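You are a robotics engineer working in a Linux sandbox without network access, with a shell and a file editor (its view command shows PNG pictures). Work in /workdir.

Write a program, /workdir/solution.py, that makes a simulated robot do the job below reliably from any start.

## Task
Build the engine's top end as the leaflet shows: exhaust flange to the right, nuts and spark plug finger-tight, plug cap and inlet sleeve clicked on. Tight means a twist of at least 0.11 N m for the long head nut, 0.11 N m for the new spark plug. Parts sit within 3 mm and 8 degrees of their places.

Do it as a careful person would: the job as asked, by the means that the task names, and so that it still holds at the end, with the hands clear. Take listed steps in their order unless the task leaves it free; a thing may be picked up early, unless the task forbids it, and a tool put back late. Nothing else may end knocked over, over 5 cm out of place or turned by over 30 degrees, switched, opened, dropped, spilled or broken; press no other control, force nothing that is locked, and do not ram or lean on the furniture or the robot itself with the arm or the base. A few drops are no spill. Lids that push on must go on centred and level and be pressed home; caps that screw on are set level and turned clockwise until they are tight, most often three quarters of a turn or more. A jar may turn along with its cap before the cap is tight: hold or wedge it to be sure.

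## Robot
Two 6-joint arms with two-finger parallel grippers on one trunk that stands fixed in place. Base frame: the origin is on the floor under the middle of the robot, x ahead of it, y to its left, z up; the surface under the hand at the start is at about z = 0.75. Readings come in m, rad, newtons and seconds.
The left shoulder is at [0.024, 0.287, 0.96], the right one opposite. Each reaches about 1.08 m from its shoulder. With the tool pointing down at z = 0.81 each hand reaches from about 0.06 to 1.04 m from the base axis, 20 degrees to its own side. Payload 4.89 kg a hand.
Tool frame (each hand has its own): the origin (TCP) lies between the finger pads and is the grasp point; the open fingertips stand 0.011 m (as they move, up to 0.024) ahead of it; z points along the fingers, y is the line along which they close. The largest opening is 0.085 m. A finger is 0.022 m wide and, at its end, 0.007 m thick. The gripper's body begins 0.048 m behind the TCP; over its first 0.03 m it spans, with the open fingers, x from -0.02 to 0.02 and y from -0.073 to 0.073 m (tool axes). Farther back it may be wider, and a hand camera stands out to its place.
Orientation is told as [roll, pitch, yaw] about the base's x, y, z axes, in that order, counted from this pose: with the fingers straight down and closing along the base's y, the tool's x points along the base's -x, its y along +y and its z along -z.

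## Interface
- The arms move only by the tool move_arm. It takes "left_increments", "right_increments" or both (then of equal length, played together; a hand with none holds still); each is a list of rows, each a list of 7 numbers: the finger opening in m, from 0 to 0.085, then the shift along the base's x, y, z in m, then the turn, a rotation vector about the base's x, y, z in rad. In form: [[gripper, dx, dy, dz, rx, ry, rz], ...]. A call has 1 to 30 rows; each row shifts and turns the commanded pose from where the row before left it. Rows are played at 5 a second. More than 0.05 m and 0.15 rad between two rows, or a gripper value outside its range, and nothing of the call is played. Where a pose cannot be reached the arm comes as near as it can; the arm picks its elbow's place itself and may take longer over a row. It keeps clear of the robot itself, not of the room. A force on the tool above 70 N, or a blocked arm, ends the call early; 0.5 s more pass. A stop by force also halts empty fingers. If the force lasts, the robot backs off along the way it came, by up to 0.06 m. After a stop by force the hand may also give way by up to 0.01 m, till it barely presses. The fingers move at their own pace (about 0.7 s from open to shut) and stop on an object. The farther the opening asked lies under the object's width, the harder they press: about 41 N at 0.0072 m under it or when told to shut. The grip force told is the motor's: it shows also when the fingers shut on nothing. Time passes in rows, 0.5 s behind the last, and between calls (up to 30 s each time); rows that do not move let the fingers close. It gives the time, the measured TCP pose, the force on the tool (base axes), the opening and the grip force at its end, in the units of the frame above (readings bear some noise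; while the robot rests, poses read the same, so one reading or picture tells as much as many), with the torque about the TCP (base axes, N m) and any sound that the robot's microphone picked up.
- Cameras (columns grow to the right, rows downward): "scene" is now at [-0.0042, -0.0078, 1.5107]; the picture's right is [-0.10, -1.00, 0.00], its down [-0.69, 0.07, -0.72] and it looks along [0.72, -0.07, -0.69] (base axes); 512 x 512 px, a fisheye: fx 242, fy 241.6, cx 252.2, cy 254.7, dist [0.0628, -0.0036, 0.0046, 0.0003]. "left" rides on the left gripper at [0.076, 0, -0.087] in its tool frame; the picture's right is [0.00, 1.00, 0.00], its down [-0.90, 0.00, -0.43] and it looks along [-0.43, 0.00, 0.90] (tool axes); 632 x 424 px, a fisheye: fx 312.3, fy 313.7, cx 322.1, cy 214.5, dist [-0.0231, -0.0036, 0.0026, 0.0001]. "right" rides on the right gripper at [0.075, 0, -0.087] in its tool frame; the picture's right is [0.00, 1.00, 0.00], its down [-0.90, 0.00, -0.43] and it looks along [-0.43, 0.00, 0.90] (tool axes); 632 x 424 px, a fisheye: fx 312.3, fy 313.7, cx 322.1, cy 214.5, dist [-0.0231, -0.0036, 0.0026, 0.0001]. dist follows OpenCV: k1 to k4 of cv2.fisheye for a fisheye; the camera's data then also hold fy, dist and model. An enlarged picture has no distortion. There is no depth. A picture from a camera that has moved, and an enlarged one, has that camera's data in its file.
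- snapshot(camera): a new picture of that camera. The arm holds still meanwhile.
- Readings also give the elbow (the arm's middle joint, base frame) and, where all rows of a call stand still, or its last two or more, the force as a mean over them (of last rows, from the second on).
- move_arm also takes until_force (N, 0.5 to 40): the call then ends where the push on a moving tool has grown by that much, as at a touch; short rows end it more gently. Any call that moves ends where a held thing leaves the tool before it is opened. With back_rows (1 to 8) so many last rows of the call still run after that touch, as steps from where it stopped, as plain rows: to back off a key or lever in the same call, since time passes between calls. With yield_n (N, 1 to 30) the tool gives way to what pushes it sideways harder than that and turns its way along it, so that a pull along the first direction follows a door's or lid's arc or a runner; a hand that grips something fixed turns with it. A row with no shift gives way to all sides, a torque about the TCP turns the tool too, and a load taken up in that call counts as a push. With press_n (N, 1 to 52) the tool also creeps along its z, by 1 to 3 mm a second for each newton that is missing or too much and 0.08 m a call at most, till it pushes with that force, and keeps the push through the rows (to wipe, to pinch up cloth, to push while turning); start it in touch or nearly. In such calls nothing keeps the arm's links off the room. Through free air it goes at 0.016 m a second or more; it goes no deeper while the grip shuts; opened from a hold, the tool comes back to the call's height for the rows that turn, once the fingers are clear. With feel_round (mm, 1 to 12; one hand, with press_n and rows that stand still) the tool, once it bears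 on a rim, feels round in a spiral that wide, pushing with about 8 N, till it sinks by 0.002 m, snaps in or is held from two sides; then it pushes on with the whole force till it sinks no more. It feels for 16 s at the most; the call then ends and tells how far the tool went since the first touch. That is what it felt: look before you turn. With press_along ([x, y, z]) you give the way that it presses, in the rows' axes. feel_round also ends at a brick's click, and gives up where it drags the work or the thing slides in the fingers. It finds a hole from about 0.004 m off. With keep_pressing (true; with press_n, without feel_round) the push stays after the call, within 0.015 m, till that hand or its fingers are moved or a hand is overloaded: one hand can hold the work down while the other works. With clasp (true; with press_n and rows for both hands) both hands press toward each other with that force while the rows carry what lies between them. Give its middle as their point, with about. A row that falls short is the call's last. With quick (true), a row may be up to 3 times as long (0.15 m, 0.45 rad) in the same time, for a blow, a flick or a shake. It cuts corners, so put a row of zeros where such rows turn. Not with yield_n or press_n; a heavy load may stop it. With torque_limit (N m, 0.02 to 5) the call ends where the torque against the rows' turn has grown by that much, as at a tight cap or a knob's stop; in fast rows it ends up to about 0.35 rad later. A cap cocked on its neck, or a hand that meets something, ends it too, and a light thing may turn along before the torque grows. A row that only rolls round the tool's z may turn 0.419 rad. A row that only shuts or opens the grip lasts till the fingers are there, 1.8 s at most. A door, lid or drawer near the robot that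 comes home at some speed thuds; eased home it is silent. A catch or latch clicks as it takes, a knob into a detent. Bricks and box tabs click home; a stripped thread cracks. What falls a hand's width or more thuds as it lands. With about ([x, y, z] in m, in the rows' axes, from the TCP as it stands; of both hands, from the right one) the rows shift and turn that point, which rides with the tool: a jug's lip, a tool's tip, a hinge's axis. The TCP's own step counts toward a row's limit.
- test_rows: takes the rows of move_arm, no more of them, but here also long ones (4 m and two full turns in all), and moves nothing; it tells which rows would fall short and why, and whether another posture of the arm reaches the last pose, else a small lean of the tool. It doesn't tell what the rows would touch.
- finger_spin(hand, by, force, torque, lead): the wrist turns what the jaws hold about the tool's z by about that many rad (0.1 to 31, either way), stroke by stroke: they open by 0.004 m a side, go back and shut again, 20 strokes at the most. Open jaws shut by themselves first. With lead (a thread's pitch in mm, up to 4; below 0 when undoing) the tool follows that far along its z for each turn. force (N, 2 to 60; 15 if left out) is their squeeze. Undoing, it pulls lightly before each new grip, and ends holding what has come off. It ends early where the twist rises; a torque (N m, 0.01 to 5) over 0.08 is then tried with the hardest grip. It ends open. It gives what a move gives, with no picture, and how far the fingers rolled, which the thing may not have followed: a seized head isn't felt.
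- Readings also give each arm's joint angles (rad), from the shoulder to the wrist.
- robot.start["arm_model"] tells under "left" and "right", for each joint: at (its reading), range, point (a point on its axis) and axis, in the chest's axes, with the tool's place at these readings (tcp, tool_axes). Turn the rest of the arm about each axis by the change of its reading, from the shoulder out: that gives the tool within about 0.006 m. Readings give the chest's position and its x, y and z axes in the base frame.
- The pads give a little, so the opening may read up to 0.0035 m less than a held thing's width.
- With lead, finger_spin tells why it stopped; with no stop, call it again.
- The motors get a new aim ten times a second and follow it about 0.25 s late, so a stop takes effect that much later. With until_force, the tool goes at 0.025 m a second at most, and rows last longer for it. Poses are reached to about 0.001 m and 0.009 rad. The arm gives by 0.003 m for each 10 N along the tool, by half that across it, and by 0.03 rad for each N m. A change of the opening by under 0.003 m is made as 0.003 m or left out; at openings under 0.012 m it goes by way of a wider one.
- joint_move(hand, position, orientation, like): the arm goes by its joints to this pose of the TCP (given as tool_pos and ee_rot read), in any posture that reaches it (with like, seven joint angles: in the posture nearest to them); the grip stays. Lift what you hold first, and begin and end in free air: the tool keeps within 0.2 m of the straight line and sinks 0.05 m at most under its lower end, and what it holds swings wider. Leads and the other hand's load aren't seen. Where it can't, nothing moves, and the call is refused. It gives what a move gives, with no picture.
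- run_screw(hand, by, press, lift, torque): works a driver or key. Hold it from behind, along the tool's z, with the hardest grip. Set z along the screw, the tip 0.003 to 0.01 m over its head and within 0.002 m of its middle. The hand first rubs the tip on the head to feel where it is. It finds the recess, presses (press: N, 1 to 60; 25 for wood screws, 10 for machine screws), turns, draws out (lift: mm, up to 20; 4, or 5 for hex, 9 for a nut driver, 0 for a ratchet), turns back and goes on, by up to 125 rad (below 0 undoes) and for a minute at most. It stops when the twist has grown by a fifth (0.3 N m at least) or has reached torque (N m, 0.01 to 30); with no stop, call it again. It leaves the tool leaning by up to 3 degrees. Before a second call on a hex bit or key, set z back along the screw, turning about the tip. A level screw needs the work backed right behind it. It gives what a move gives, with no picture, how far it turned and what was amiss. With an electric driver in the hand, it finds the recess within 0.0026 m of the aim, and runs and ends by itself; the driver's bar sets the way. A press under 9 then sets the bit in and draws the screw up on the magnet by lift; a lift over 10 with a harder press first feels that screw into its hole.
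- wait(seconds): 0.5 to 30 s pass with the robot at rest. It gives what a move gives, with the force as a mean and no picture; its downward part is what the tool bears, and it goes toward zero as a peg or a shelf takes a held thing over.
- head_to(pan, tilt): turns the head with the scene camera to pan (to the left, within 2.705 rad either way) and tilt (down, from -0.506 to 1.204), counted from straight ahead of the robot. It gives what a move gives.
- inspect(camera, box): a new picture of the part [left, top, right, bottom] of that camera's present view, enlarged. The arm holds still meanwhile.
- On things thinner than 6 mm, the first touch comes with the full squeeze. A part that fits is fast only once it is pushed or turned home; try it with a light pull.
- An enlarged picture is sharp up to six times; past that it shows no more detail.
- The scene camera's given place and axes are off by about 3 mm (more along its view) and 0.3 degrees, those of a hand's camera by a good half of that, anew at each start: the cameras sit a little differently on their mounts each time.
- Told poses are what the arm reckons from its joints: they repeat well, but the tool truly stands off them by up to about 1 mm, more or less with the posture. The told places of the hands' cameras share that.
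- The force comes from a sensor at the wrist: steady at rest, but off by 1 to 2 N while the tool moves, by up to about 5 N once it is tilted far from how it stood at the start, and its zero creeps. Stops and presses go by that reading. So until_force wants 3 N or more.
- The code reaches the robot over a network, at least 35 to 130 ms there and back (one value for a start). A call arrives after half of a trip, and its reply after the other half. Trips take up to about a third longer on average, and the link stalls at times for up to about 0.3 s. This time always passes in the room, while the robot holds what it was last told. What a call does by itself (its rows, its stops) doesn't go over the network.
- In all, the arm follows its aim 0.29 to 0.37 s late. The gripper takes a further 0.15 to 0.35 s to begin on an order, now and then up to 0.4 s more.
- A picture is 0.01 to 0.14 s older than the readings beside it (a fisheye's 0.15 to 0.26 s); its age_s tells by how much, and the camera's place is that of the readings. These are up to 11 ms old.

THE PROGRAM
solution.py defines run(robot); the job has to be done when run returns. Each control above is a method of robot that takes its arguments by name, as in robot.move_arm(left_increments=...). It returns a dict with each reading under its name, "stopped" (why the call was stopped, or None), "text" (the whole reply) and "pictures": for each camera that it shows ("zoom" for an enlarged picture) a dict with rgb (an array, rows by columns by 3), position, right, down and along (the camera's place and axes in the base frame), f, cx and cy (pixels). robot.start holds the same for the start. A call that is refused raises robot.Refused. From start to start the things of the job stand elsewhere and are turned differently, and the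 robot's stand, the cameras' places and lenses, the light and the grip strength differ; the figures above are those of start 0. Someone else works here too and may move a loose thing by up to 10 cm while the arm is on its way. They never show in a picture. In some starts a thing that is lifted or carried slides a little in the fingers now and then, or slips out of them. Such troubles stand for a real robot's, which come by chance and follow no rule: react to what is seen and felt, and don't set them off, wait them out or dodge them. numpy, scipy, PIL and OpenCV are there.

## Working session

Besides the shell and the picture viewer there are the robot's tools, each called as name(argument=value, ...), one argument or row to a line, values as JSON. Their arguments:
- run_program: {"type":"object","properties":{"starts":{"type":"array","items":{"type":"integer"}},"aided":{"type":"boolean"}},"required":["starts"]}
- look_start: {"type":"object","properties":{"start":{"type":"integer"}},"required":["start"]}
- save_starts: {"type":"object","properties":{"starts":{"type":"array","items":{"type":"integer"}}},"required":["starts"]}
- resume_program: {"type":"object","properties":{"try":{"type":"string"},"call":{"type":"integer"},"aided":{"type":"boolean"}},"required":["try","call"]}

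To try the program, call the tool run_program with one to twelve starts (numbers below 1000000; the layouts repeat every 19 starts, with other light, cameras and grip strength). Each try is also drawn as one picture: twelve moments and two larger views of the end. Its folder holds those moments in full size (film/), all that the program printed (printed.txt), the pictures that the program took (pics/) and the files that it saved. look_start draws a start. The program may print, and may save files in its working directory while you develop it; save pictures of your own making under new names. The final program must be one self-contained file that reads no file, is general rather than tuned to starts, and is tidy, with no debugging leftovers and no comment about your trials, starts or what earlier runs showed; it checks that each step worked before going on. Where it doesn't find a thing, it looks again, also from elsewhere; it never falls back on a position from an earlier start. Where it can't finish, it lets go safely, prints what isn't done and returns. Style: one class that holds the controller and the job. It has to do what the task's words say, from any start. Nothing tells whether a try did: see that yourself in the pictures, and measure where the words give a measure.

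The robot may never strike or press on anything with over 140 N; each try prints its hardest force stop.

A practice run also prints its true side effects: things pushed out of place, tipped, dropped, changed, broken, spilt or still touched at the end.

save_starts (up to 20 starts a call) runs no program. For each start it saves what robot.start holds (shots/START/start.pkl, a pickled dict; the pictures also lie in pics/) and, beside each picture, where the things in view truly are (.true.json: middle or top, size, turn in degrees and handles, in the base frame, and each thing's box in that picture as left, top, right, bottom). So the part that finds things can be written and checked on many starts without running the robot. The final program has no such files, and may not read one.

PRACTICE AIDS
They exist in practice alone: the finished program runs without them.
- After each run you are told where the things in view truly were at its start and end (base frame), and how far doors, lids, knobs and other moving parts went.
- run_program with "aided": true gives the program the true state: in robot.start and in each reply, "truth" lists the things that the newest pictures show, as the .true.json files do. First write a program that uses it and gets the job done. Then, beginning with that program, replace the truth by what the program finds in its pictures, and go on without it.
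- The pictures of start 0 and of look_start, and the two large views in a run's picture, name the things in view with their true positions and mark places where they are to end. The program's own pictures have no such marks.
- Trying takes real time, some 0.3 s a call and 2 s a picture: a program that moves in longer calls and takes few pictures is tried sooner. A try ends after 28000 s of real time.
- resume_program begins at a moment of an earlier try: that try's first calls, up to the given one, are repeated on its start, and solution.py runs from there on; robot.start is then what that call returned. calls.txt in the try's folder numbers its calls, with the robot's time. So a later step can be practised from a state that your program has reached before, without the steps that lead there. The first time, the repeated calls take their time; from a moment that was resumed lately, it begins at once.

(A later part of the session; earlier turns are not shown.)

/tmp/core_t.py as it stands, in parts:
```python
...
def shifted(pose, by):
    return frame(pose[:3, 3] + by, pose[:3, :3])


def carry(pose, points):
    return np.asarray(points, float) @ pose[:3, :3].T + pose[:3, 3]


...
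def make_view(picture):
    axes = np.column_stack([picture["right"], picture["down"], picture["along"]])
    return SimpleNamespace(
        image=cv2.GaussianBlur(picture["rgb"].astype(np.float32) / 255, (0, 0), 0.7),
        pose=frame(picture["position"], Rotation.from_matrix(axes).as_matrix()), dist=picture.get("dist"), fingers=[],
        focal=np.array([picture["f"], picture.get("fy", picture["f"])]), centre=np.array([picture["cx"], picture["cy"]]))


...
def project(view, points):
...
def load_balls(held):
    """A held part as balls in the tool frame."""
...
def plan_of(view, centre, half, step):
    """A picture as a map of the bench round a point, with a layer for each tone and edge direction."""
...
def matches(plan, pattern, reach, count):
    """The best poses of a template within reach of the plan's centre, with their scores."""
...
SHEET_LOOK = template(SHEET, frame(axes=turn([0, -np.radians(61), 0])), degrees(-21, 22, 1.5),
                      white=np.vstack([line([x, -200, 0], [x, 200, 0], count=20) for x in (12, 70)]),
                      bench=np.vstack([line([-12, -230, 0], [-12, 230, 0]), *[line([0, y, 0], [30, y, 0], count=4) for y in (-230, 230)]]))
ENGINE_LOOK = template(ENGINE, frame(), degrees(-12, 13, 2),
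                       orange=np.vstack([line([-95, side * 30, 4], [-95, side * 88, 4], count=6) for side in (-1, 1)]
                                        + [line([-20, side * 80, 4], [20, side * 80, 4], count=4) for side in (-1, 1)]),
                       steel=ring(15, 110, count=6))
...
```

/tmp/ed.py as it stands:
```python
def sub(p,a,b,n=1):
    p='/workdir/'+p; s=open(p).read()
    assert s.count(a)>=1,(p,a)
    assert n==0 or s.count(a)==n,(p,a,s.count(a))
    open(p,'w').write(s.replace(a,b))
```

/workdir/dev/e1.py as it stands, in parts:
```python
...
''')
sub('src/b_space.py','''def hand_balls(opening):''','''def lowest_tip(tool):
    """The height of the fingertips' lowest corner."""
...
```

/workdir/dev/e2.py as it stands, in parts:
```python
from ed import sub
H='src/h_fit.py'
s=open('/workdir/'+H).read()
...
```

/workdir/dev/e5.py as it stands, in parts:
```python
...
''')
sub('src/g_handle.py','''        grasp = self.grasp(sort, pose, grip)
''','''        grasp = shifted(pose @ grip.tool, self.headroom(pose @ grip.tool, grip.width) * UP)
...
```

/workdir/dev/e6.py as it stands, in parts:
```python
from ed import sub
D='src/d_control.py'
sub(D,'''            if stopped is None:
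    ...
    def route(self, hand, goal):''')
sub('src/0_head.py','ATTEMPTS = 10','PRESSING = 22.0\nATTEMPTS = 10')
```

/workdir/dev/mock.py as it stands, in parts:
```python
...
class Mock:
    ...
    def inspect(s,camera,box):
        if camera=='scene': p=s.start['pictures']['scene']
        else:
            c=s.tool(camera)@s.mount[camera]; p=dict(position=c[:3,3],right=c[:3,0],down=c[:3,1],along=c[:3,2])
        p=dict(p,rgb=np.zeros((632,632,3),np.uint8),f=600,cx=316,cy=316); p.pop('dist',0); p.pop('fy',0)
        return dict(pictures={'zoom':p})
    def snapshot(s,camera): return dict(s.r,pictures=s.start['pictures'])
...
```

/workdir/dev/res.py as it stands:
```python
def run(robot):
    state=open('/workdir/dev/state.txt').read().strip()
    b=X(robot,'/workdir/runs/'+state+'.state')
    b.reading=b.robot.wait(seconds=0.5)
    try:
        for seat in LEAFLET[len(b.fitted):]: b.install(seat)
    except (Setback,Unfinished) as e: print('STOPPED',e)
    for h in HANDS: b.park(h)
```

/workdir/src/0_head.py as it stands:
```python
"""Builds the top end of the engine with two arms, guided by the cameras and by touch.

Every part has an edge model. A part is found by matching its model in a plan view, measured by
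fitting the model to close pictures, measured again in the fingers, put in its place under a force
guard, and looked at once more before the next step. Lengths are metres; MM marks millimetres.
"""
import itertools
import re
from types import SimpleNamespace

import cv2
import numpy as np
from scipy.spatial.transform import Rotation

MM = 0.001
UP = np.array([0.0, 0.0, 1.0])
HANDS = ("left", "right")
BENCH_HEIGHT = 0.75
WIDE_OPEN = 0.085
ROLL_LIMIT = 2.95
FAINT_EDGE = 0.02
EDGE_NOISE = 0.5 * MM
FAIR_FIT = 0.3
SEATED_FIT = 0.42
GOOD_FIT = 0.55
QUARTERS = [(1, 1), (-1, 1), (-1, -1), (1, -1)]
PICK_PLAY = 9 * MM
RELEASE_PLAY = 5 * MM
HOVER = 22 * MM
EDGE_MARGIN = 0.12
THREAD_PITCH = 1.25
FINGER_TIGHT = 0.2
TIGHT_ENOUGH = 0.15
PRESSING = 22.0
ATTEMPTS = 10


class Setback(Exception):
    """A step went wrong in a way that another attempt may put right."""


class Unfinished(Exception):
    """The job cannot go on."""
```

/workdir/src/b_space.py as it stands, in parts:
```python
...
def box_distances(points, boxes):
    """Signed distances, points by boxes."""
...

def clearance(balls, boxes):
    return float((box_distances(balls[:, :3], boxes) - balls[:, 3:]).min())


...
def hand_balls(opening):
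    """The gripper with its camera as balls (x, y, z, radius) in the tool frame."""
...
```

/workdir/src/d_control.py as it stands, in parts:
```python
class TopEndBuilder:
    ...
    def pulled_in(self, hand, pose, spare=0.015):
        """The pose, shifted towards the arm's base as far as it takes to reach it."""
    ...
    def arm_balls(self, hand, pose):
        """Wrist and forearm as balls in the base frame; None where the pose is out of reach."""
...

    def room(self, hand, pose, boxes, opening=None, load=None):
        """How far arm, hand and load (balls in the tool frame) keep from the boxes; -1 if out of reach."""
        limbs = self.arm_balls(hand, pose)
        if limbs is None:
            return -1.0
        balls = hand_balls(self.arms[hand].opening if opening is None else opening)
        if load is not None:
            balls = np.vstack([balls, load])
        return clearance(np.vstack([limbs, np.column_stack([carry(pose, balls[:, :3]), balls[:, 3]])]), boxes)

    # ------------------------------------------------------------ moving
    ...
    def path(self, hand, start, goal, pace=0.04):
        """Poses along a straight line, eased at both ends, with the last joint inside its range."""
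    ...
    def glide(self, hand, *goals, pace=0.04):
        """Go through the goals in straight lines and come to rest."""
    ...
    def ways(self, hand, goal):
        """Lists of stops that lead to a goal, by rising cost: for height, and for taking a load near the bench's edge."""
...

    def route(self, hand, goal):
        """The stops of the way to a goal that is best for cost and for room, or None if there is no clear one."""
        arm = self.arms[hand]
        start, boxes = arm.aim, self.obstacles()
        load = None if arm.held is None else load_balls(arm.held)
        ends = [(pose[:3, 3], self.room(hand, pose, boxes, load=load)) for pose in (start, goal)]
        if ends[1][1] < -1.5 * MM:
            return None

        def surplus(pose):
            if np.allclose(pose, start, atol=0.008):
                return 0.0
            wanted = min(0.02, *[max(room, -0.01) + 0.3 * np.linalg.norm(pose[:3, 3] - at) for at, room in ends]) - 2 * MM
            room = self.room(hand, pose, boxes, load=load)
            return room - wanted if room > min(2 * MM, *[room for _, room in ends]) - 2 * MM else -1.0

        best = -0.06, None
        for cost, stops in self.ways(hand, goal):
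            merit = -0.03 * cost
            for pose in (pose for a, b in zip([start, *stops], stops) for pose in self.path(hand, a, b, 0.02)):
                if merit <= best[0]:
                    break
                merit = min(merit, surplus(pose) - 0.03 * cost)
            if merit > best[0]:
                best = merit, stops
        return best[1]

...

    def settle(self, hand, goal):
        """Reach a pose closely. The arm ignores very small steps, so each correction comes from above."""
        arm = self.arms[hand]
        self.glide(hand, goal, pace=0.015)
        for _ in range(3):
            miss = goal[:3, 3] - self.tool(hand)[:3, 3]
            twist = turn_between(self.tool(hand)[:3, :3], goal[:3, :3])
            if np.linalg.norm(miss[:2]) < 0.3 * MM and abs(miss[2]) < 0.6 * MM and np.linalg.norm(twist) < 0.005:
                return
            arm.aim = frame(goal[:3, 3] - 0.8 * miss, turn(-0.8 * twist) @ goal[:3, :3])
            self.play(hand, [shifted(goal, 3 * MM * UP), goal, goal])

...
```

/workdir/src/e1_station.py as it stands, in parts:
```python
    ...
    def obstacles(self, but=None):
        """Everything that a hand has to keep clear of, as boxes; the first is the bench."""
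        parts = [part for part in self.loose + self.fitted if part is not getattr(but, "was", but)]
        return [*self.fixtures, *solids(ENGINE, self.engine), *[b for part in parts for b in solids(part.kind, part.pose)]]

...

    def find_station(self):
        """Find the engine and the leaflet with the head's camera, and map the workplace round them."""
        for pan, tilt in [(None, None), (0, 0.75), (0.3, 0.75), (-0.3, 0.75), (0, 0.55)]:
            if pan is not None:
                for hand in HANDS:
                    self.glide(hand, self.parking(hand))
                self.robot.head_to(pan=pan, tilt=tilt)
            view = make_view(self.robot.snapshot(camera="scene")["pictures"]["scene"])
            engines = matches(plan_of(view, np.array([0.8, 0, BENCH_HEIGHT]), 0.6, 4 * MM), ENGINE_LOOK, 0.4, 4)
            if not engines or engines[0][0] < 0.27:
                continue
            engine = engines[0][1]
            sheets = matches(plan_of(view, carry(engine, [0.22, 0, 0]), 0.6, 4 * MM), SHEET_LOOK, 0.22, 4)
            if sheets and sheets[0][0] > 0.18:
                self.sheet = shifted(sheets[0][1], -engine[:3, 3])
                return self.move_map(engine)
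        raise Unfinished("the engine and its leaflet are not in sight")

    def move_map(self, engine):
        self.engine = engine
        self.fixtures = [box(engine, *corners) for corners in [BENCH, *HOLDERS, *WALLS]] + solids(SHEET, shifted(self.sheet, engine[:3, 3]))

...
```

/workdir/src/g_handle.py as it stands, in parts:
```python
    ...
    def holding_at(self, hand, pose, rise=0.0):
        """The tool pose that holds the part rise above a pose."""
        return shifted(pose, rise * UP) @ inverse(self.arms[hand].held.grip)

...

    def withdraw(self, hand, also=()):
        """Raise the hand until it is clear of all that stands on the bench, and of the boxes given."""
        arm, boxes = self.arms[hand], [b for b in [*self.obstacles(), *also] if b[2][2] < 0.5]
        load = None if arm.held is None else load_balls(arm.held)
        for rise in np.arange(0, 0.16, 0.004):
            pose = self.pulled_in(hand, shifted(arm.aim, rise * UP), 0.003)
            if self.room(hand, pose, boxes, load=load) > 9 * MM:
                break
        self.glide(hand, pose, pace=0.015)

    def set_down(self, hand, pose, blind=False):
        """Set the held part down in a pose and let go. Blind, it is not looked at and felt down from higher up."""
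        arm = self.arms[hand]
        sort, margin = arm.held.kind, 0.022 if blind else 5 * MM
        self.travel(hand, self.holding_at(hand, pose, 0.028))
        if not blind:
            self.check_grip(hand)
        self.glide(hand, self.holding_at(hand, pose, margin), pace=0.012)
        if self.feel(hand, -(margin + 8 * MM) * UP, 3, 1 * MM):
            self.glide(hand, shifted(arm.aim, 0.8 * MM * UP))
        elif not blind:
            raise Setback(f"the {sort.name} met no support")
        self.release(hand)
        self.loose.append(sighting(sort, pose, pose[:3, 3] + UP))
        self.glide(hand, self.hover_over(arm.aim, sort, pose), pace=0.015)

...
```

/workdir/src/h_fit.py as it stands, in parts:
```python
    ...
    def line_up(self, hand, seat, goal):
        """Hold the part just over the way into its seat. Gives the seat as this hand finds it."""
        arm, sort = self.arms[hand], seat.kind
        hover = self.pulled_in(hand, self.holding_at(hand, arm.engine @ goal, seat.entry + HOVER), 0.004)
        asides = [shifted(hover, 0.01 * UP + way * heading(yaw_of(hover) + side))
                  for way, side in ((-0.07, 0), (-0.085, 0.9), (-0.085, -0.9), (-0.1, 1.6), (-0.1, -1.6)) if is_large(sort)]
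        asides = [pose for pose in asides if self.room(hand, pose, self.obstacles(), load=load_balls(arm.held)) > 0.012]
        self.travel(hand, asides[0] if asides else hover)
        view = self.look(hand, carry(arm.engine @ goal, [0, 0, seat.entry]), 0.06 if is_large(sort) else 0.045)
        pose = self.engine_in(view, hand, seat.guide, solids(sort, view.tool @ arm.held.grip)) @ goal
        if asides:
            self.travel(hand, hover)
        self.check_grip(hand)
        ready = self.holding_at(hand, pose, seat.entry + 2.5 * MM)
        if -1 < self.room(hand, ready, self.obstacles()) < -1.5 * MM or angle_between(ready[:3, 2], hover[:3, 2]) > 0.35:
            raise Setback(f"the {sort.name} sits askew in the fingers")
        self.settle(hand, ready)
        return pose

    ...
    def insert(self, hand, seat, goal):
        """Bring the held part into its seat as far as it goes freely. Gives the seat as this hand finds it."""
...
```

View /tmp/m.png

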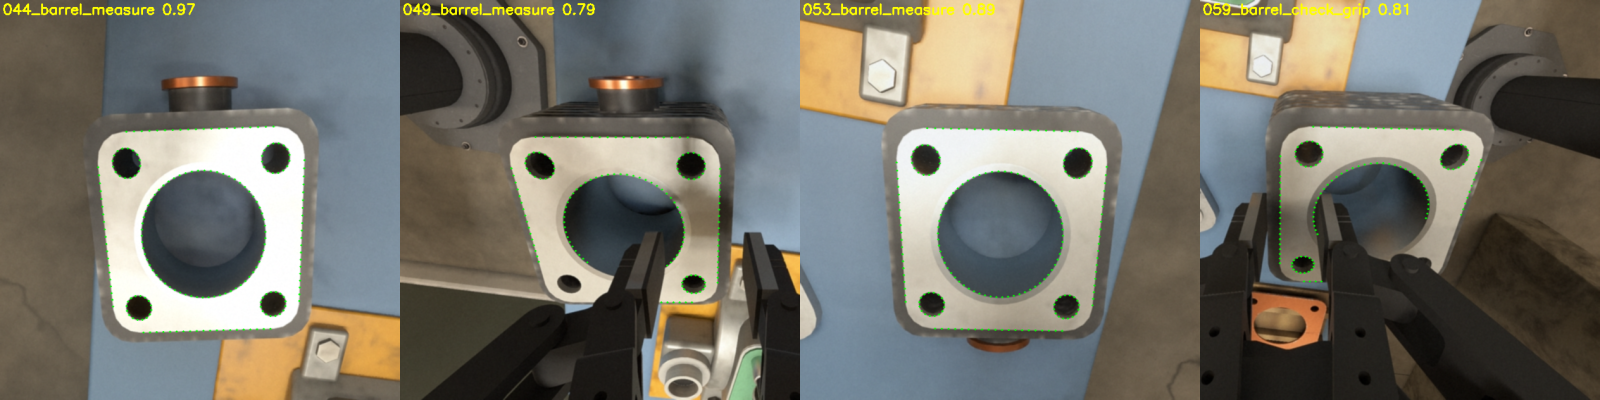

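```bash
cd /workdir; python3 - <<'E'
import sys; sys.path.insert(0,'/workdir/dev')
from ed import sub
# ---- station
sub('src/e1_station.py','''            view = make_view(self.robot.snapshot(camera="scene")["pictures"]["scene"])
            engines = matches(plan_of(view, np.array([0.8, 0, BENCH_HEIGHT]), 0.6, 4 * MM), ENGINE_LOOK, 0.4, 4)
            if not engines or engines[0][0] < 0.27:
                continue
            engine = engines[0][1]
            sheets = matches(plan_of(view, carry(engine, [0.22, 0, 0]), 0.6, 4 * MM), SHEET_LOOK, 0.22, 4)
            if sheets and sheets[0][0] > 0.18:
                self.sheet = shifted(sheets[0][1], -engine[:3, 3])
                return self.move_map(engine)
''','''            for view in self.overviews():
                engines = matches(plan_of(view, np.array([0.8, 0, BENCH_HEIGHT]), 0.6, 4 * MM), ENGINE_LOOK, 0.4, 4)
                if not engines or engines[0][0] < 0.27:
                    continue
                engine = engines[0][1]
                sheets = matches(plan_of(view, carry(engine, [0.22, 0, 0]), 0.6, 4 * MM), SHEET_LOOK, 0.22, 4)
                if sheets and sheets[0][0] > 0.18:
                    self.sheet = shifted(sheets[0][1], -engine[:3, 3])
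                    return self.move_map(engine)
''')
sub('src/e1_station.py','''    def find_station(self):
''','''    def overviews(self):
        """The head camera's whole picture, then an enlarged one of the bench, which is exposed for the bench alone."""
        view = make_view(self.robot.snapshot(camera="scene")["pictures"]["scene"])
        yield view
        corners = np.clip(project(view, [(x, y, BENCH_HEIGHT) for x in (0.58, 1.35) for y in (-0.42, 0.36)]), 0, len(view.image) - 1)
        yield make_view(self.robot.inspect(camera="scene", box=[int(v) for v in (*corners.min(0), *corners.max(0))])["pictures"]["zoom"])

    def find_station(self):
''')
# ---- rooms / route
sub('src/d_control.py','''    def room(self, hand, pose, boxes, opening=None, load=None):
        """How far arm, hand and load (balls in the tool frame) keep from the boxes; -1 if out of reach."""
        limbs = self.arm_balls(hand, pose)
        if limbs is None:
            return -1.0
        balls = hand_balls(self.arms[hand].opening if opening is None else opening)
        if load is not None:
            balls = np.vstack([balls, load])
        return clearance(np.vstack([limbs, np.column_stack([carry(pose, balls[:, :3]), balls[:, 3]])]), boxes)
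''','''    def rooms(self, hand, pose, boxes, opening=None):
        """How far the arm, and how far the hand with its load, keep from the boxes; -1 if out of reach."""
        arm, limbs = self.arms[hand], self.arm_balls(hand, pose)
        if limbs is None:
            return np.full(2, -1.0)
        balls = hand_balls(arm.opening if opening is None else opening)
        if arm.held is not None and opening is None:
            balls = np.vstack([balls, load_balls(arm.held)])
        gaps = clearances(np.vstack([limbs, np.column_stack([carry(pose, balls[:, :3]), balls[:, 3]])]), boxes)
        return np.array([gaps[:len(limbs)].min(), gaps[len(limbs):].min()])

    def room(self, hand, pose, boxes, opening=None):
        """The same for both together. With an opening given, the hand is taken to be empty."""
        return self.rooms(hand, pose, boxes, opening).min()
''')
sub('src/b_space.py','''def clearance(balls, boxes):
    return float((box_distances(balls[:, :3], boxes) - balls[:, 3:]).min())
''','''def clearances(balls, boxes):
    return box_distances(balls[:, :3], boxes).min(1) - balls[:, 3]
''')
s=open('src/d_control.py').read()
a=s.index('    def route(self'); b=s.index('    def settle(self')
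s=s[:a]+'''    def route(self, hand, goal, berth):
        """The stops of the cheapest way to a goal that gives things a berth, or the most of it. None if none is clear."""
        start, boxes = self.arms[hand].aim, self.obstacles()
        places = np.array([start[:3, 3], goal[:3, 3]])
        ends = np.array([self.rooms(hand, pose, boxes) for pose in (start, goal)])
        if ends[1].min() < -1.5 * MM:
            return None

        def lack(pose):
            if np.allclose(pose, start, atol=0.008):
                return np.zeros(2)
            wanted = (np.maximum(ends, -0.01) + 0.3 * np.linalg.norm(pose[:3, 3] - places, axis=1)[:, None]).min(0)
            rooms = self.rooms(hand, pose, boxes)
            return np.where(rooms > np.minimum(ends.min(0) - 2 * MM, 0), np.minimum(wanted, [BERTH, berth]) - 2 * MM - rooms, np.inf)

        best = np.inf, None
        for cost, stops in self.ways(hand, goal):
            worst = np.zeros(2)
            for pose in (pose for a, b in zip([start, *stops], stops) for pose in self.path(hand, a, b, 0.02)):
                if cost + worst @ LACK_COSTS >= best[0]:
                    break
                worst = np.maximum(worst, lack(pose))
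            if cost + worst @ LACK_COSTS < best[0]:
                best = cost + worst @ LACK_COSTS, stops
        return best[1]

    def travel(self, hand, goal, berth=BERTH):
        stops = self.route(hand, goal, berth)
        if stops is None:
            raise Setback(f"no clear way for the {hand} hand")
        self.glide(hand, *stops, pace=0.045 if self.arms[hand].held is None else 0.03)

'''+s[b:]
open('src/d_control.py','w').write(s)
sub('src/0_head.py','EDGE_MARGIN = 0.12\n','BERTH = 0.02\nWIDE_BERTH = 0.05\nLACK_COSTS = (30, 100)\nEDGE_MARGIN = 0.12\n')
sub('src/h_fit.py','self.room(hand, pose, self.obstacles(), load=load_balls(arm.held)) > 0.012]','self.room(hand, pose, self.obstacles()) > 0.012]')
sub('src/h_fit.py','if -1 < self.room(hand, ready, self.obstacles()) < -1.5 * MM or','if -1 < self.room(hand, ready, self.obstacles(), arm.opening) < -1.5 * MM or')
sub('src/g_handle.py','''    def withdraw(self, hand, also=()):''','''    def withdraw(self, hand, also=(), berth=9 * MM):''')
sub('src/g_handle.py','''        load = None if arm.held is None else load_balls(arm.held)
        for rise in np.arange(0, 0.16, 0.004):
            pose = self.pulled_in(hand, shifted(arm.aim, rise * UP), 0.003)
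            if self.room(hand, pose, boxes, load=load) > 9 * MM:''','''        for rise in np.arange(0, 0.16, 0.004):
            pose = self.pulled_in(hand, shifted(arm.aim, rise * UP), 0.003)
            if self.room(hand, pose, boxes) > berth:''')
sub('src/g_handle.py','self.travel(hand, self.holding_at(hand, pose, 0.028))','self.travel(hand, self.holding_at(hand, pose, 0.028), WIDE_BERTH if blind else BERTH)')
E
grep -n "self.room(\|load=\|clearance(" src/*.py | cut -c1-190
```

```text
src/d_control.py:299:            if self.room(hand, pose, boxes) > 0.015 and box_distances(sight, tall).min() > 0.008:
src/e1_station.py:46:            if self.room(hand, pose, self.obstacles()) > 0.025:
src/f_plan.py:7:        if self.room(hand, tool, boxes[:1], opening) < -MM or self.room(hand, raised, boxes, opening) < 2 * MM:
src/f_plan.py:9:        room = self.room(hand, tool, boxes[1:], opening)
src/f_plan.py:26:                if cost < np.inf and self.room(hand, grasp, boxes[1:], grip.width) > -0.5 * MM:
src/g_handle.py:143:            if self.room(hand, pose, boxes) > berth:
src/h_fit.py:22:        asides = [pose for pose in asides if self.room(hand, pose, self.obstacles()) > 0.012]
src/h_fit.py:30:        if -1 < self.room(hand, ready, self.obstacles(), arm.opening) < -1.5 * MM or angle_between(ready[:3, 2], hover[:3, 2]) > 0.35:
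```

```bash
cd /workdir && wc -l src/*.py && cat build.sh && cat src/0_head.py && cat src/d_control.py
```

```text
    48 src/0_head.py
   238 src/a_geo.py
    85 src/b_space.py
   360 src/c1_kinds.py
   190 src/c2_find.py
   309 src/d_control.py
    86 src/e1_station.py
    74 src/e2_survey.py
   110 src/f_plan.py
   193 src/g_handle.py
   279 src/h_fit.py
  1972 total
#!/bin/bash
# build.sh            -> final solution.py
# build.sh dev/x.py   -> solution.py = sources + dev harness + xbase + x.py
cd /workdir
cat src/*.py > /tmp/core.py
if [ -n "$1" ]; then cat /tmp/core.py dev/harness.py dev/xbase.py "$1" > solution.py; else cp /tmp/core.py solution.py; fi
python3 -m py_compile solution.py && wc -l solution.py
"""Builds the top end of the engine with two arms, guided by the cameras and by touch.

Every part has an edge model. A part is found by matching its model in a plan view, measured by
fitting the model to close pictures, measured again in the fingers, put in its place under a force
guard, and looked at once more before the next step. Lengths are metres; MM marks millimetres.
"""
import itertools
import re
from types import SimpleNamespace

import cv2
import numpy as np
from scipy.spatial.transform import Rotation

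MM = 0.001
UP = np.array([0.0, 0.0, 1.0])
HANDS = ("left", "right")
BENCH_HEIGHT = 0.75
WIDE_OPEN = 0.085
ROLL_LIMIT = 2.95
FAINT_EDGE = 0.02
EDGE_NOISE = 0.5 * MM
FAIR_FIT = 0.3
SEATED_FIT = 0.42
GOOD_FIT = 0.55
QUARTERS = [(1, 1), (-1, 1), (-1, -1), (1, -1)]
PICK_PLAY = 9 * MM
RELEASE_PLAY = 5 * MM
HOVER = 22 * MM
BERTH = 0.02
WIDE_BERTH = 0.05
LACK_COSTS = (30, 100)
EDGE_MARGIN = 0.12
THREAD_PITCH = 1.25
FINGER_TIGHT = 0.2
TIGHT_ENOUGH = 0.15
PRESSING = 22.0
ATTEMPTS = 10


class Setback(Exception):
    """A step went wrong in a way that another attempt may put right."""


class Unfinished(Exception):
    """The job cannot go on."""




class TopEndBuilder:
    """Drives the two arms and does the job."""

    def __init__(self, robot):
        self.robot = robot
        self.reading = robot.start
        self.arms = {hand: self.read_arm(hand) for hand in HANDS}
        self.engine = self.sheet = None
        self.fixtures = []
        self.loose = []
        self.fitted = []
        self.mishaps = []
        self.last_seen = None
        self.delivered = self.snapped = False

    # ------------------------------------------------------------ readings and arm geometry

    def read_arm(self, hand):
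        model = self.reading["arm_model"][hand]
        point, across = np.array(model["point"]), np.array(model["axis"][1])
        wrist = point[5] + np.array(model["axis"][5]) * ((point[6] - point[5]) @ model["axis"][5])
        picture = self.reading["pictures"][hand]
        view = make_view(picture)
        return SimpleNamespace(
            base=point[0] + self.reading["chest position"], side=(point[0] - point[5]) @ across,
            upper=np.linalg.norm(np.cross(point[3] - point[0], across)),
            fore=np.linalg.norm(np.cross(point[4] - point[3], across)),
            knuckle=np.linalg.norm(wrist - point[5]), length=np.linalg.norm(wrist - model["tcp"]),
            aim=self.tool(hand), opening=WIDE_OPEN, span=0.0, held=None, engine=None,
            lens=view, mount=inverse(self.tool(hand)) @ view.pose, correction=frame())

    def tool(self, hand):
        axes = Rotation.from_euler("xyz", self.reading[hand + "_ee_rot"]).as_matrix() @ np.diag([-1.0, 1.0, -1.0])
        return frame(self.reading[hand + "_tool_pos"], axes)

    def gap(self, hand):
        return self.reading[hand + "_finger_gap"]

    def force(self, hand):
        return np.array(self.reading[hand + "_force"])

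    def is_squeezing(self, hand):
        return self.reading[hand + "_finger_force"] > 0.8

    def wrist_axes(self, hand, position, along):
        """The wrist's middle, the elbow's axis and the axis about which the tool swings."""
        arm = self.arms[hand]
        wrist = position - arm.length * along
        out = wrist[:2] - arm.base[:2]
        bearing = np.arctan2(out[1], out[0]) + np.arcsin(np.clip(arm.side / np.linalg.norm(out), -1, 1))
        across = heading(bearing + np.pi / 2)
        return wrist, across, unit(np.cross(along, across))

    def roll(self, hand, pose):
        """The turn of the last joint at a tool pose."""
        _, _, hinge = self.wrist_axes(hand, pose[:3, 3], pose[:3, 2])
        return float(np.arctan2(-pose[:3, 1] @ hinge, -pose[:3, 0] @ hinge))

    def rolled(self, hand, position, along, roll):
        """The tool pose with this place, direction and turn of the last joint."""
        _, _, hinge = self.wrist_axes(hand, position, along)
        x = turn(-along * roll) @ -hinge
        return frame(position, np.column_stack([x, np.cross(along, x), along]))

    def spare_reach(self, hand, pose):
        """How much farther the arm could stretch at a tool pose."""
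        arm = self.arms[hand]
        wrist, across, hinge = self.wrist_axes(hand, pose[:3, 3], pose[:3, 2])
        return arm.upper + arm.fore - np.linalg.norm(wrist - arm.knuckle * hinge + arm.side * across - arm.base)

    def pulled_in(self, hand, pose, spare=0.015):
        """The pose, shifted towards the arm's base as far as it takes to reach it."""
        inward = unit((self.arms[hand].base - pose[:3, 3]) * [1, 1, 0])
        for _ in range(60):
            if self.spare_reach(hand, pose) >= spare:
                break
            pose = shifted(pose, 5 * MM * inward)
        return pose

    def arm_balls(self, hand, pose):
        """Wrist and forearm as balls in the base frame; None where the pose is out of reach."""
        arm = self.arms[hand]
        wrist, across, hinge = self.wrist_axes(hand, pose[:3, 3], pose[:3, 2])
        knuckle = wrist - arm.knuckle * hinge
        end = knuckle + arm.side * across
        span = np.linalg.norm(end - arm.base)
        awkward = pose[2, 2] > -0.25 or abs(pose[:3, 2] @ across) > 0.9 or pose[:3, 2] @ np.cross(across, UP) < -0.62
        if awkward or not 0.2 < span < arm.upper + arm.fore - 0.003 or abs(self.roll(hand, pose)) > ROLL_LIMIT:
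            return None
        reach = (end - arm.base) / span
        foot = (span ** 2 + arm.upper ** 2 - arm.fore ** 2) / (2 * span)
        elbow = arm.base + foot * reach + np.sqrt(arm.upper ** 2 - foot ** 2) * np.cross(reach, across)
        return np.array([[*wrist, 0.058], [*knuckle, 0.07], [*(knuckle + end) / 2, 0.06],
                         *[[*(end + share * (elbow - end)), 0.075] for share in (0, 0.15, 0.3, 0.5, 0.75, 1)]])

    def rooms(self, hand, pose, boxes, opening=None):
        """How far the arm, and how far the hand with its load, keep from the boxes; -1 if out of reach."""
        arm, limbs = self.arms[hand], self.arm_balls(hand, pose)
        if limbs is None:
            return np.full(2, -1.0)
        balls = hand_balls(arm.opening if opening is None else opening)
        if arm.held is not None and opening is None:
            balls = np.vstack([balls, load_balls(arm.held)])
        gaps = clearances(np.vstack([limbs, np.column_stack([carry(pose, balls[:, :3]), balls[:, 3]])]), boxes)
        return np.array([gaps[:len(limbs)].min(), gaps[len(limbs):].min()])

    def room(self, hand, pose, boxes, opening=None):
        """The same for both together. With an opening given, the hand is taken to be empty."""
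        return self.rooms(hand, pose, boxes, opening).min()

    # ------------------------------------------------------------ moving

    def play(self, hand, poses, **options):
        """Play tool poses as rows. Gives the reason if the arm was stopped early."""
        arm = self.arms[hand]
        for first in range(0, len(poses), 30):
            chain = [arm.aim, *poses[first:first + 30]]
            rows = [[arm.opening, *(b[:3, 3] - a[:3, 3]).tolist(), *turn_between(a[:3, :3], b[:3, :3]).tolist()]
                    for a, b in zip(chain, chain[1:])]
            self.reading = self.robot.move_arm(**{hand + "_increments": rows}, **options)
            arm.aim = chain[-1]
            self.snapped |= bool(re.search("heard:.*(snap|click)", self.reading["text"]))
            if self.reading["stopped"] or "press_n" in options:
                arm.aim = self.tool(hand)
            if self.reading["stopped"]:
                return self.reading["stopped"]
        return None

    def path(self, hand, start, goal, pace=0.04):
        """Poses along a straight line, eased at both ends, with the last joint inside its range."""
        tip = swing(start[:3, 2], goal[:3, 2])
        first, last = self.roll(hand, start), self.roll(hand, goal)
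        shift = goal[:3, 3] - start[:3, 3]
        count = int(max(1, 1.5 * np.linalg.norm(shift) / pace, 1.5 * (np.linalg.norm(tip) + abs(last - first)) / 0.14))
        while True:
            shares = np.linspace(0, 1, count + 2)[1:]
            poses = [self.rolled(hand, start[:3, 3] + s * shift, turn(s * tip) @ start[:3, 2], first + s * (last - first))
                     for s in shares ** 2 * (3 - 2 * shares)]
            if all(np.linalg.norm(turn_between(a[:3, :3], b[:3, :3])) < 0.148 for a, b in zip([start, *poses], poses)):
                return poses
            count += 1 + count // 8

    def glide(self, hand, *goals, pace=0.04):
        """Go through the goals in straight lines and come to rest."""
        arm = self.arms[hand]
        poses = [arm.aim]
        for goal in goals:
            poses += self.path(hand, poses[-1], goal, pace)
        for _ in range(3):
            stopped = self.play(hand, poses[1:] + [poses[-1]])
            if stopped is None:
                return self.arrive(hand)
            if "left the tool" not in stopped or (arm.held is not None and not self.is_holding(hand)):
                break
            poses = [arm.aim, *poses[np.argmin([np.linalg.norm(pose - arm.aim) for pose in poses]):]]
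        raise Setback(f"the {hand} arm {stopped}")

    def arrive(self, hand):
        """After a free move: give way if the hand bears on something, else take up what it has fallen short."""
        arm, push = self.arms[hand], self.force(hand)
        if np.linalg.norm(push) > PRESSING:
            self.play(hand, [shifted(arm.aim, (0.5 * MM * push + 5 * MM * unit(push)) * k / 4) for k in (1, 2, 3, 4, 4)])
            arm.aim = self.tool(hand)
            raise Setback(f"the {hand} hand has come up against something")
        if np.linalg.norm((self.tool(hand) - arm.aim)[:3, 3]) > 1.5 * MM and np.linalg.norm(push) < 3:
            arm.aim = frame(self.tool(hand)[:3, 3], arm.aim[:3, :3])

    def ways(self, hand, goal):
        """Lists of stops that lead to a goal, by rising cost: for height, and for taking a load near the bench's edge."""
        arm = self.arms[hand]
        start, found = arm.aim, []

        def lack(pose):
            return max(EDGE_MARGIN - self.inside_edge((pose @ arm.held.grip)[:3, 3]), 0) if arm.held else 0

        for rise, spare, detour, inward in itertools.product(np.arange(0, 0.33, 0.025), (0.015, 0.09), (None, 0.0, 0.08), {0, lack(start)}):
            height = min(start[2, 3], goal[2, 3]) + rise
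            raised = [self.pulled_in(hand, shifted(pose, [by, 0, height - pose[2, 3]]), spare) if height > pose[2, 3] + 0.003 else pose
                      for pose, by in ((start, inward), (goal, 0))]
            if detour is not None:
                raised.insert(1, self.pulled_in(hand, frame((raised[0] + raised[1])[:3, 3] / 2 - [detour, 0, 0], start[:3, :3]), spare))
            stops = [pose for pose, before in zip([*raised, goal], [start, *raised]) if pose is not before]
            found.append((rise + 25 * max(map(lack, stops[:-1]), default=0) ** 2, stops))
        return sorted(found, key=lambda way: way[0])

    def route(self, hand, goal, berth):
        """The stops of the cheapest way to a goal that gives things a berth, or the most of it. None if none is clear."""
        start, boxes = self.arms[hand].aim, self.obstacles()
        places = np.array([start[:3, 3], goal[:3, 3]])
        ends = np.array([self.rooms(hand, pose, boxes) for pose in (start, goal)])
        if ends[1].min() < -1.5 * MM:
            return None

        def lack(pose):
            if np.allclose(pose, start, atol=0.008):
                return np.zeros(2)
            wanted = (np.maximum(ends, -0.01) + 0.3 * np.linalg.norm(pose[:3, 3] - places, axis=1)[:, None]).min(0)
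            rooms = self.rooms(hand, pose, boxes)
            return np.where(rooms > np.minimum(ends.min(0) - 2 * MM, 0), np.minimum(wanted, [BERTH, berth]) - 2 * MM - rooms, np.inf)

        best = np.inf, None
        for cost, stops in self.ways(hand, goal):
            worst = np.zeros(2)
            for pose in (pose for a, b in zip([start, *stops], stops) for pose in self.path(hand, a, b, 0.02)):
                if cost + worst @ LACK_COSTS >= best[0]:
                    break
                worst = np.maximum(worst, lack(pose))
            if cost + worst @ LACK_COSTS < best[0]:
                best = cost + worst @ LACK_COSTS, stops
        return best[1]

    def travel(self, hand, goal, berth=BERTH):
        stops = self.route(hand, goal, berth)
        if stops is None:
            raise Setback(f"no clear way for the {hand} hand")
        self.glide(hand, *stops, pace=0.045 if self.arms[hand].held is None else 0.03)

    def settle(self, hand, goal):
        """Reach a pose closely. The arm ignores very small steps, so each correction comes from above."""
        arm = self.arms[hand]
        self.glide(hand, goal, pace=0.015)
        for _ in range(3):
            miss = goal[:3, 3] - self.tool(hand)[:3, 3]
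            twist = turn_between(self.tool(hand)[:3, :3], goal[:3, :3])
            if np.linalg.norm(miss[:2]) < 0.3 * MM and abs(miss[2]) < 0.6 * MM and np.linalg.norm(twist) < 0.005:
                return
            arm.aim = frame(goal[:3, 3] - 0.8 * miss, turn(-0.8 * twist) @ goal[:3, :3])
            self.play(hand, [shifted(goal, 3 * MM * UP), goal, goal])

    def feel(self, hand, by, force, step=2 * MM):
        """Shift the tool until the push on it grows by force. Tells whether it was stopped."""
        start, count = self.arms[hand].aim, int(np.ceil(np.linalg.norm(by) / step))
        return self.play(hand, [shifted(start, np.asarray(by) * k / count) for k in range(1, count + 1)], until_force=force) is not None

    def set_jaws(self, hand, opening):
        arm = self.arms[hand]
        arm.opening = float(np.clip(opening, 0, WIDE_OPEN))
        for _ in range(3):
            if self.play(hand, [arm.aim] * 3) is None:
                break

    def parking(self, hand):
        return downward([0.42, 0.8 * self.arms[hand].base[1], BENCH_HEIGHT + 0.33], np.pi)

    def is_parked(self, hand):
        return np.allclose(self.arms[hand].aim, self.parking(hand), atol=0.01)

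    def park(self, hand):
        if not self.is_parked(hand):
            self.travel(hand, self.parking(hand))

    def take_over(self, hand):
        """Clear the bench for one hand by parking the other."""
        self.park(HANDS[1 - HANDS.index(hand)])

    # ------------------------------------------------------------ taking pictures

    def camera(self, hand, pose):
        """The hand's camera as it would be at a tool pose."""
        arm = self.arms[hand]
        return SimpleNamespace(**{**vars(arm.lens), "pose": pose @ arm.mount @ arm.correction})

    def look(self, hand, point, radius):
        """An enlarged picture of the surroundings of a point, from where the hand stands."""
        arm, tool = self.arms[hand], self.tool(hand)
        lens = self.camera(hand, tool)
        middle = project(lens, point)
        half = max(lens.focal[0] * np.arctan(radius / np.linalg.norm(point - lens.pose[:3, 3])), 45)
        size = np.array(lens.image.shape[1::-1])
        low = np.clip(middle - half, 0, size - 60)
        high = np.clip(middle + half, low + 60, size)
        view = make_view(self.robot.inspect(camera=hand, box=[int(v) for v in (*low, *high)])["pictures"]["zoom"])
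        told = frame(view.pose[:3, 3], (tool @ arm.mount)[:3, :3])
        view.lens, view.tool = told @ arm.correction, told @ inverse(arm.mount)
        view.pose = view.lens @ inverse(told) @ view.pose
        view.fingers = finger_boxes(view.tool, self.gap(hand))
        return view

    def viewpoint(self, hand, point, distance, slant=0.15, side=None):
        """A tool pose from which the camera sees a point freely, about slant off the vertical.

        side is the wished heading from the point to the camera.
        """
        arm, boxes = self.arms[hand], self.obstacles()
        tall = [b for b in boxes if box_distances(point[None], [b])[0, 0] > 0.02]
        wish = yaw_of(arm.aim) if side is None else side
        options = itertools.product(wish + np.radians([0, 30, -30, 60, -60, 90, -90, 135, -135, 180]),
                                    slant + np.array([0, 0.2, 0.4]), (0, -0.25, 0.25, 0.5), (1, 1.3))
        costs = lambda o: abs(o[0] - wish) * (0.15 if side is None else 0.6) + 2 * (o[1] - slant) + abs(o[2]) + o[3]
        for yaw, off, lean, farther in sorted(options, key=costs):
            if not -0.02 < off - lean < 0.56:
                continue
            eye = point + distance * farther * (np.cos(off) * UP + np.sin(off) * heading(yaw))
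            pose = downward((0, 0, 0), yaw, lean)
            pose = shifted(pose, eye - (pose @ arm.mount)[:3, 3])
            sight = point + np.outer(np.linspace(0.05, 1, 20), eye - point)
            if self.room(hand, pose, boxes) > 0.015 and box_distances(sight, tall).min() > 0.008:
                return pose
        return None

    def look_from_above(self, hand, point, radius, distance, slant=0.15, side=None):
        pose = self.viewpoint(hand, point, distance, slant, side)
        if pose is None:
            return None
        self.take_over(hand)
        self.travel(hand, pose)
        return self.look(hand, point, radius)
```

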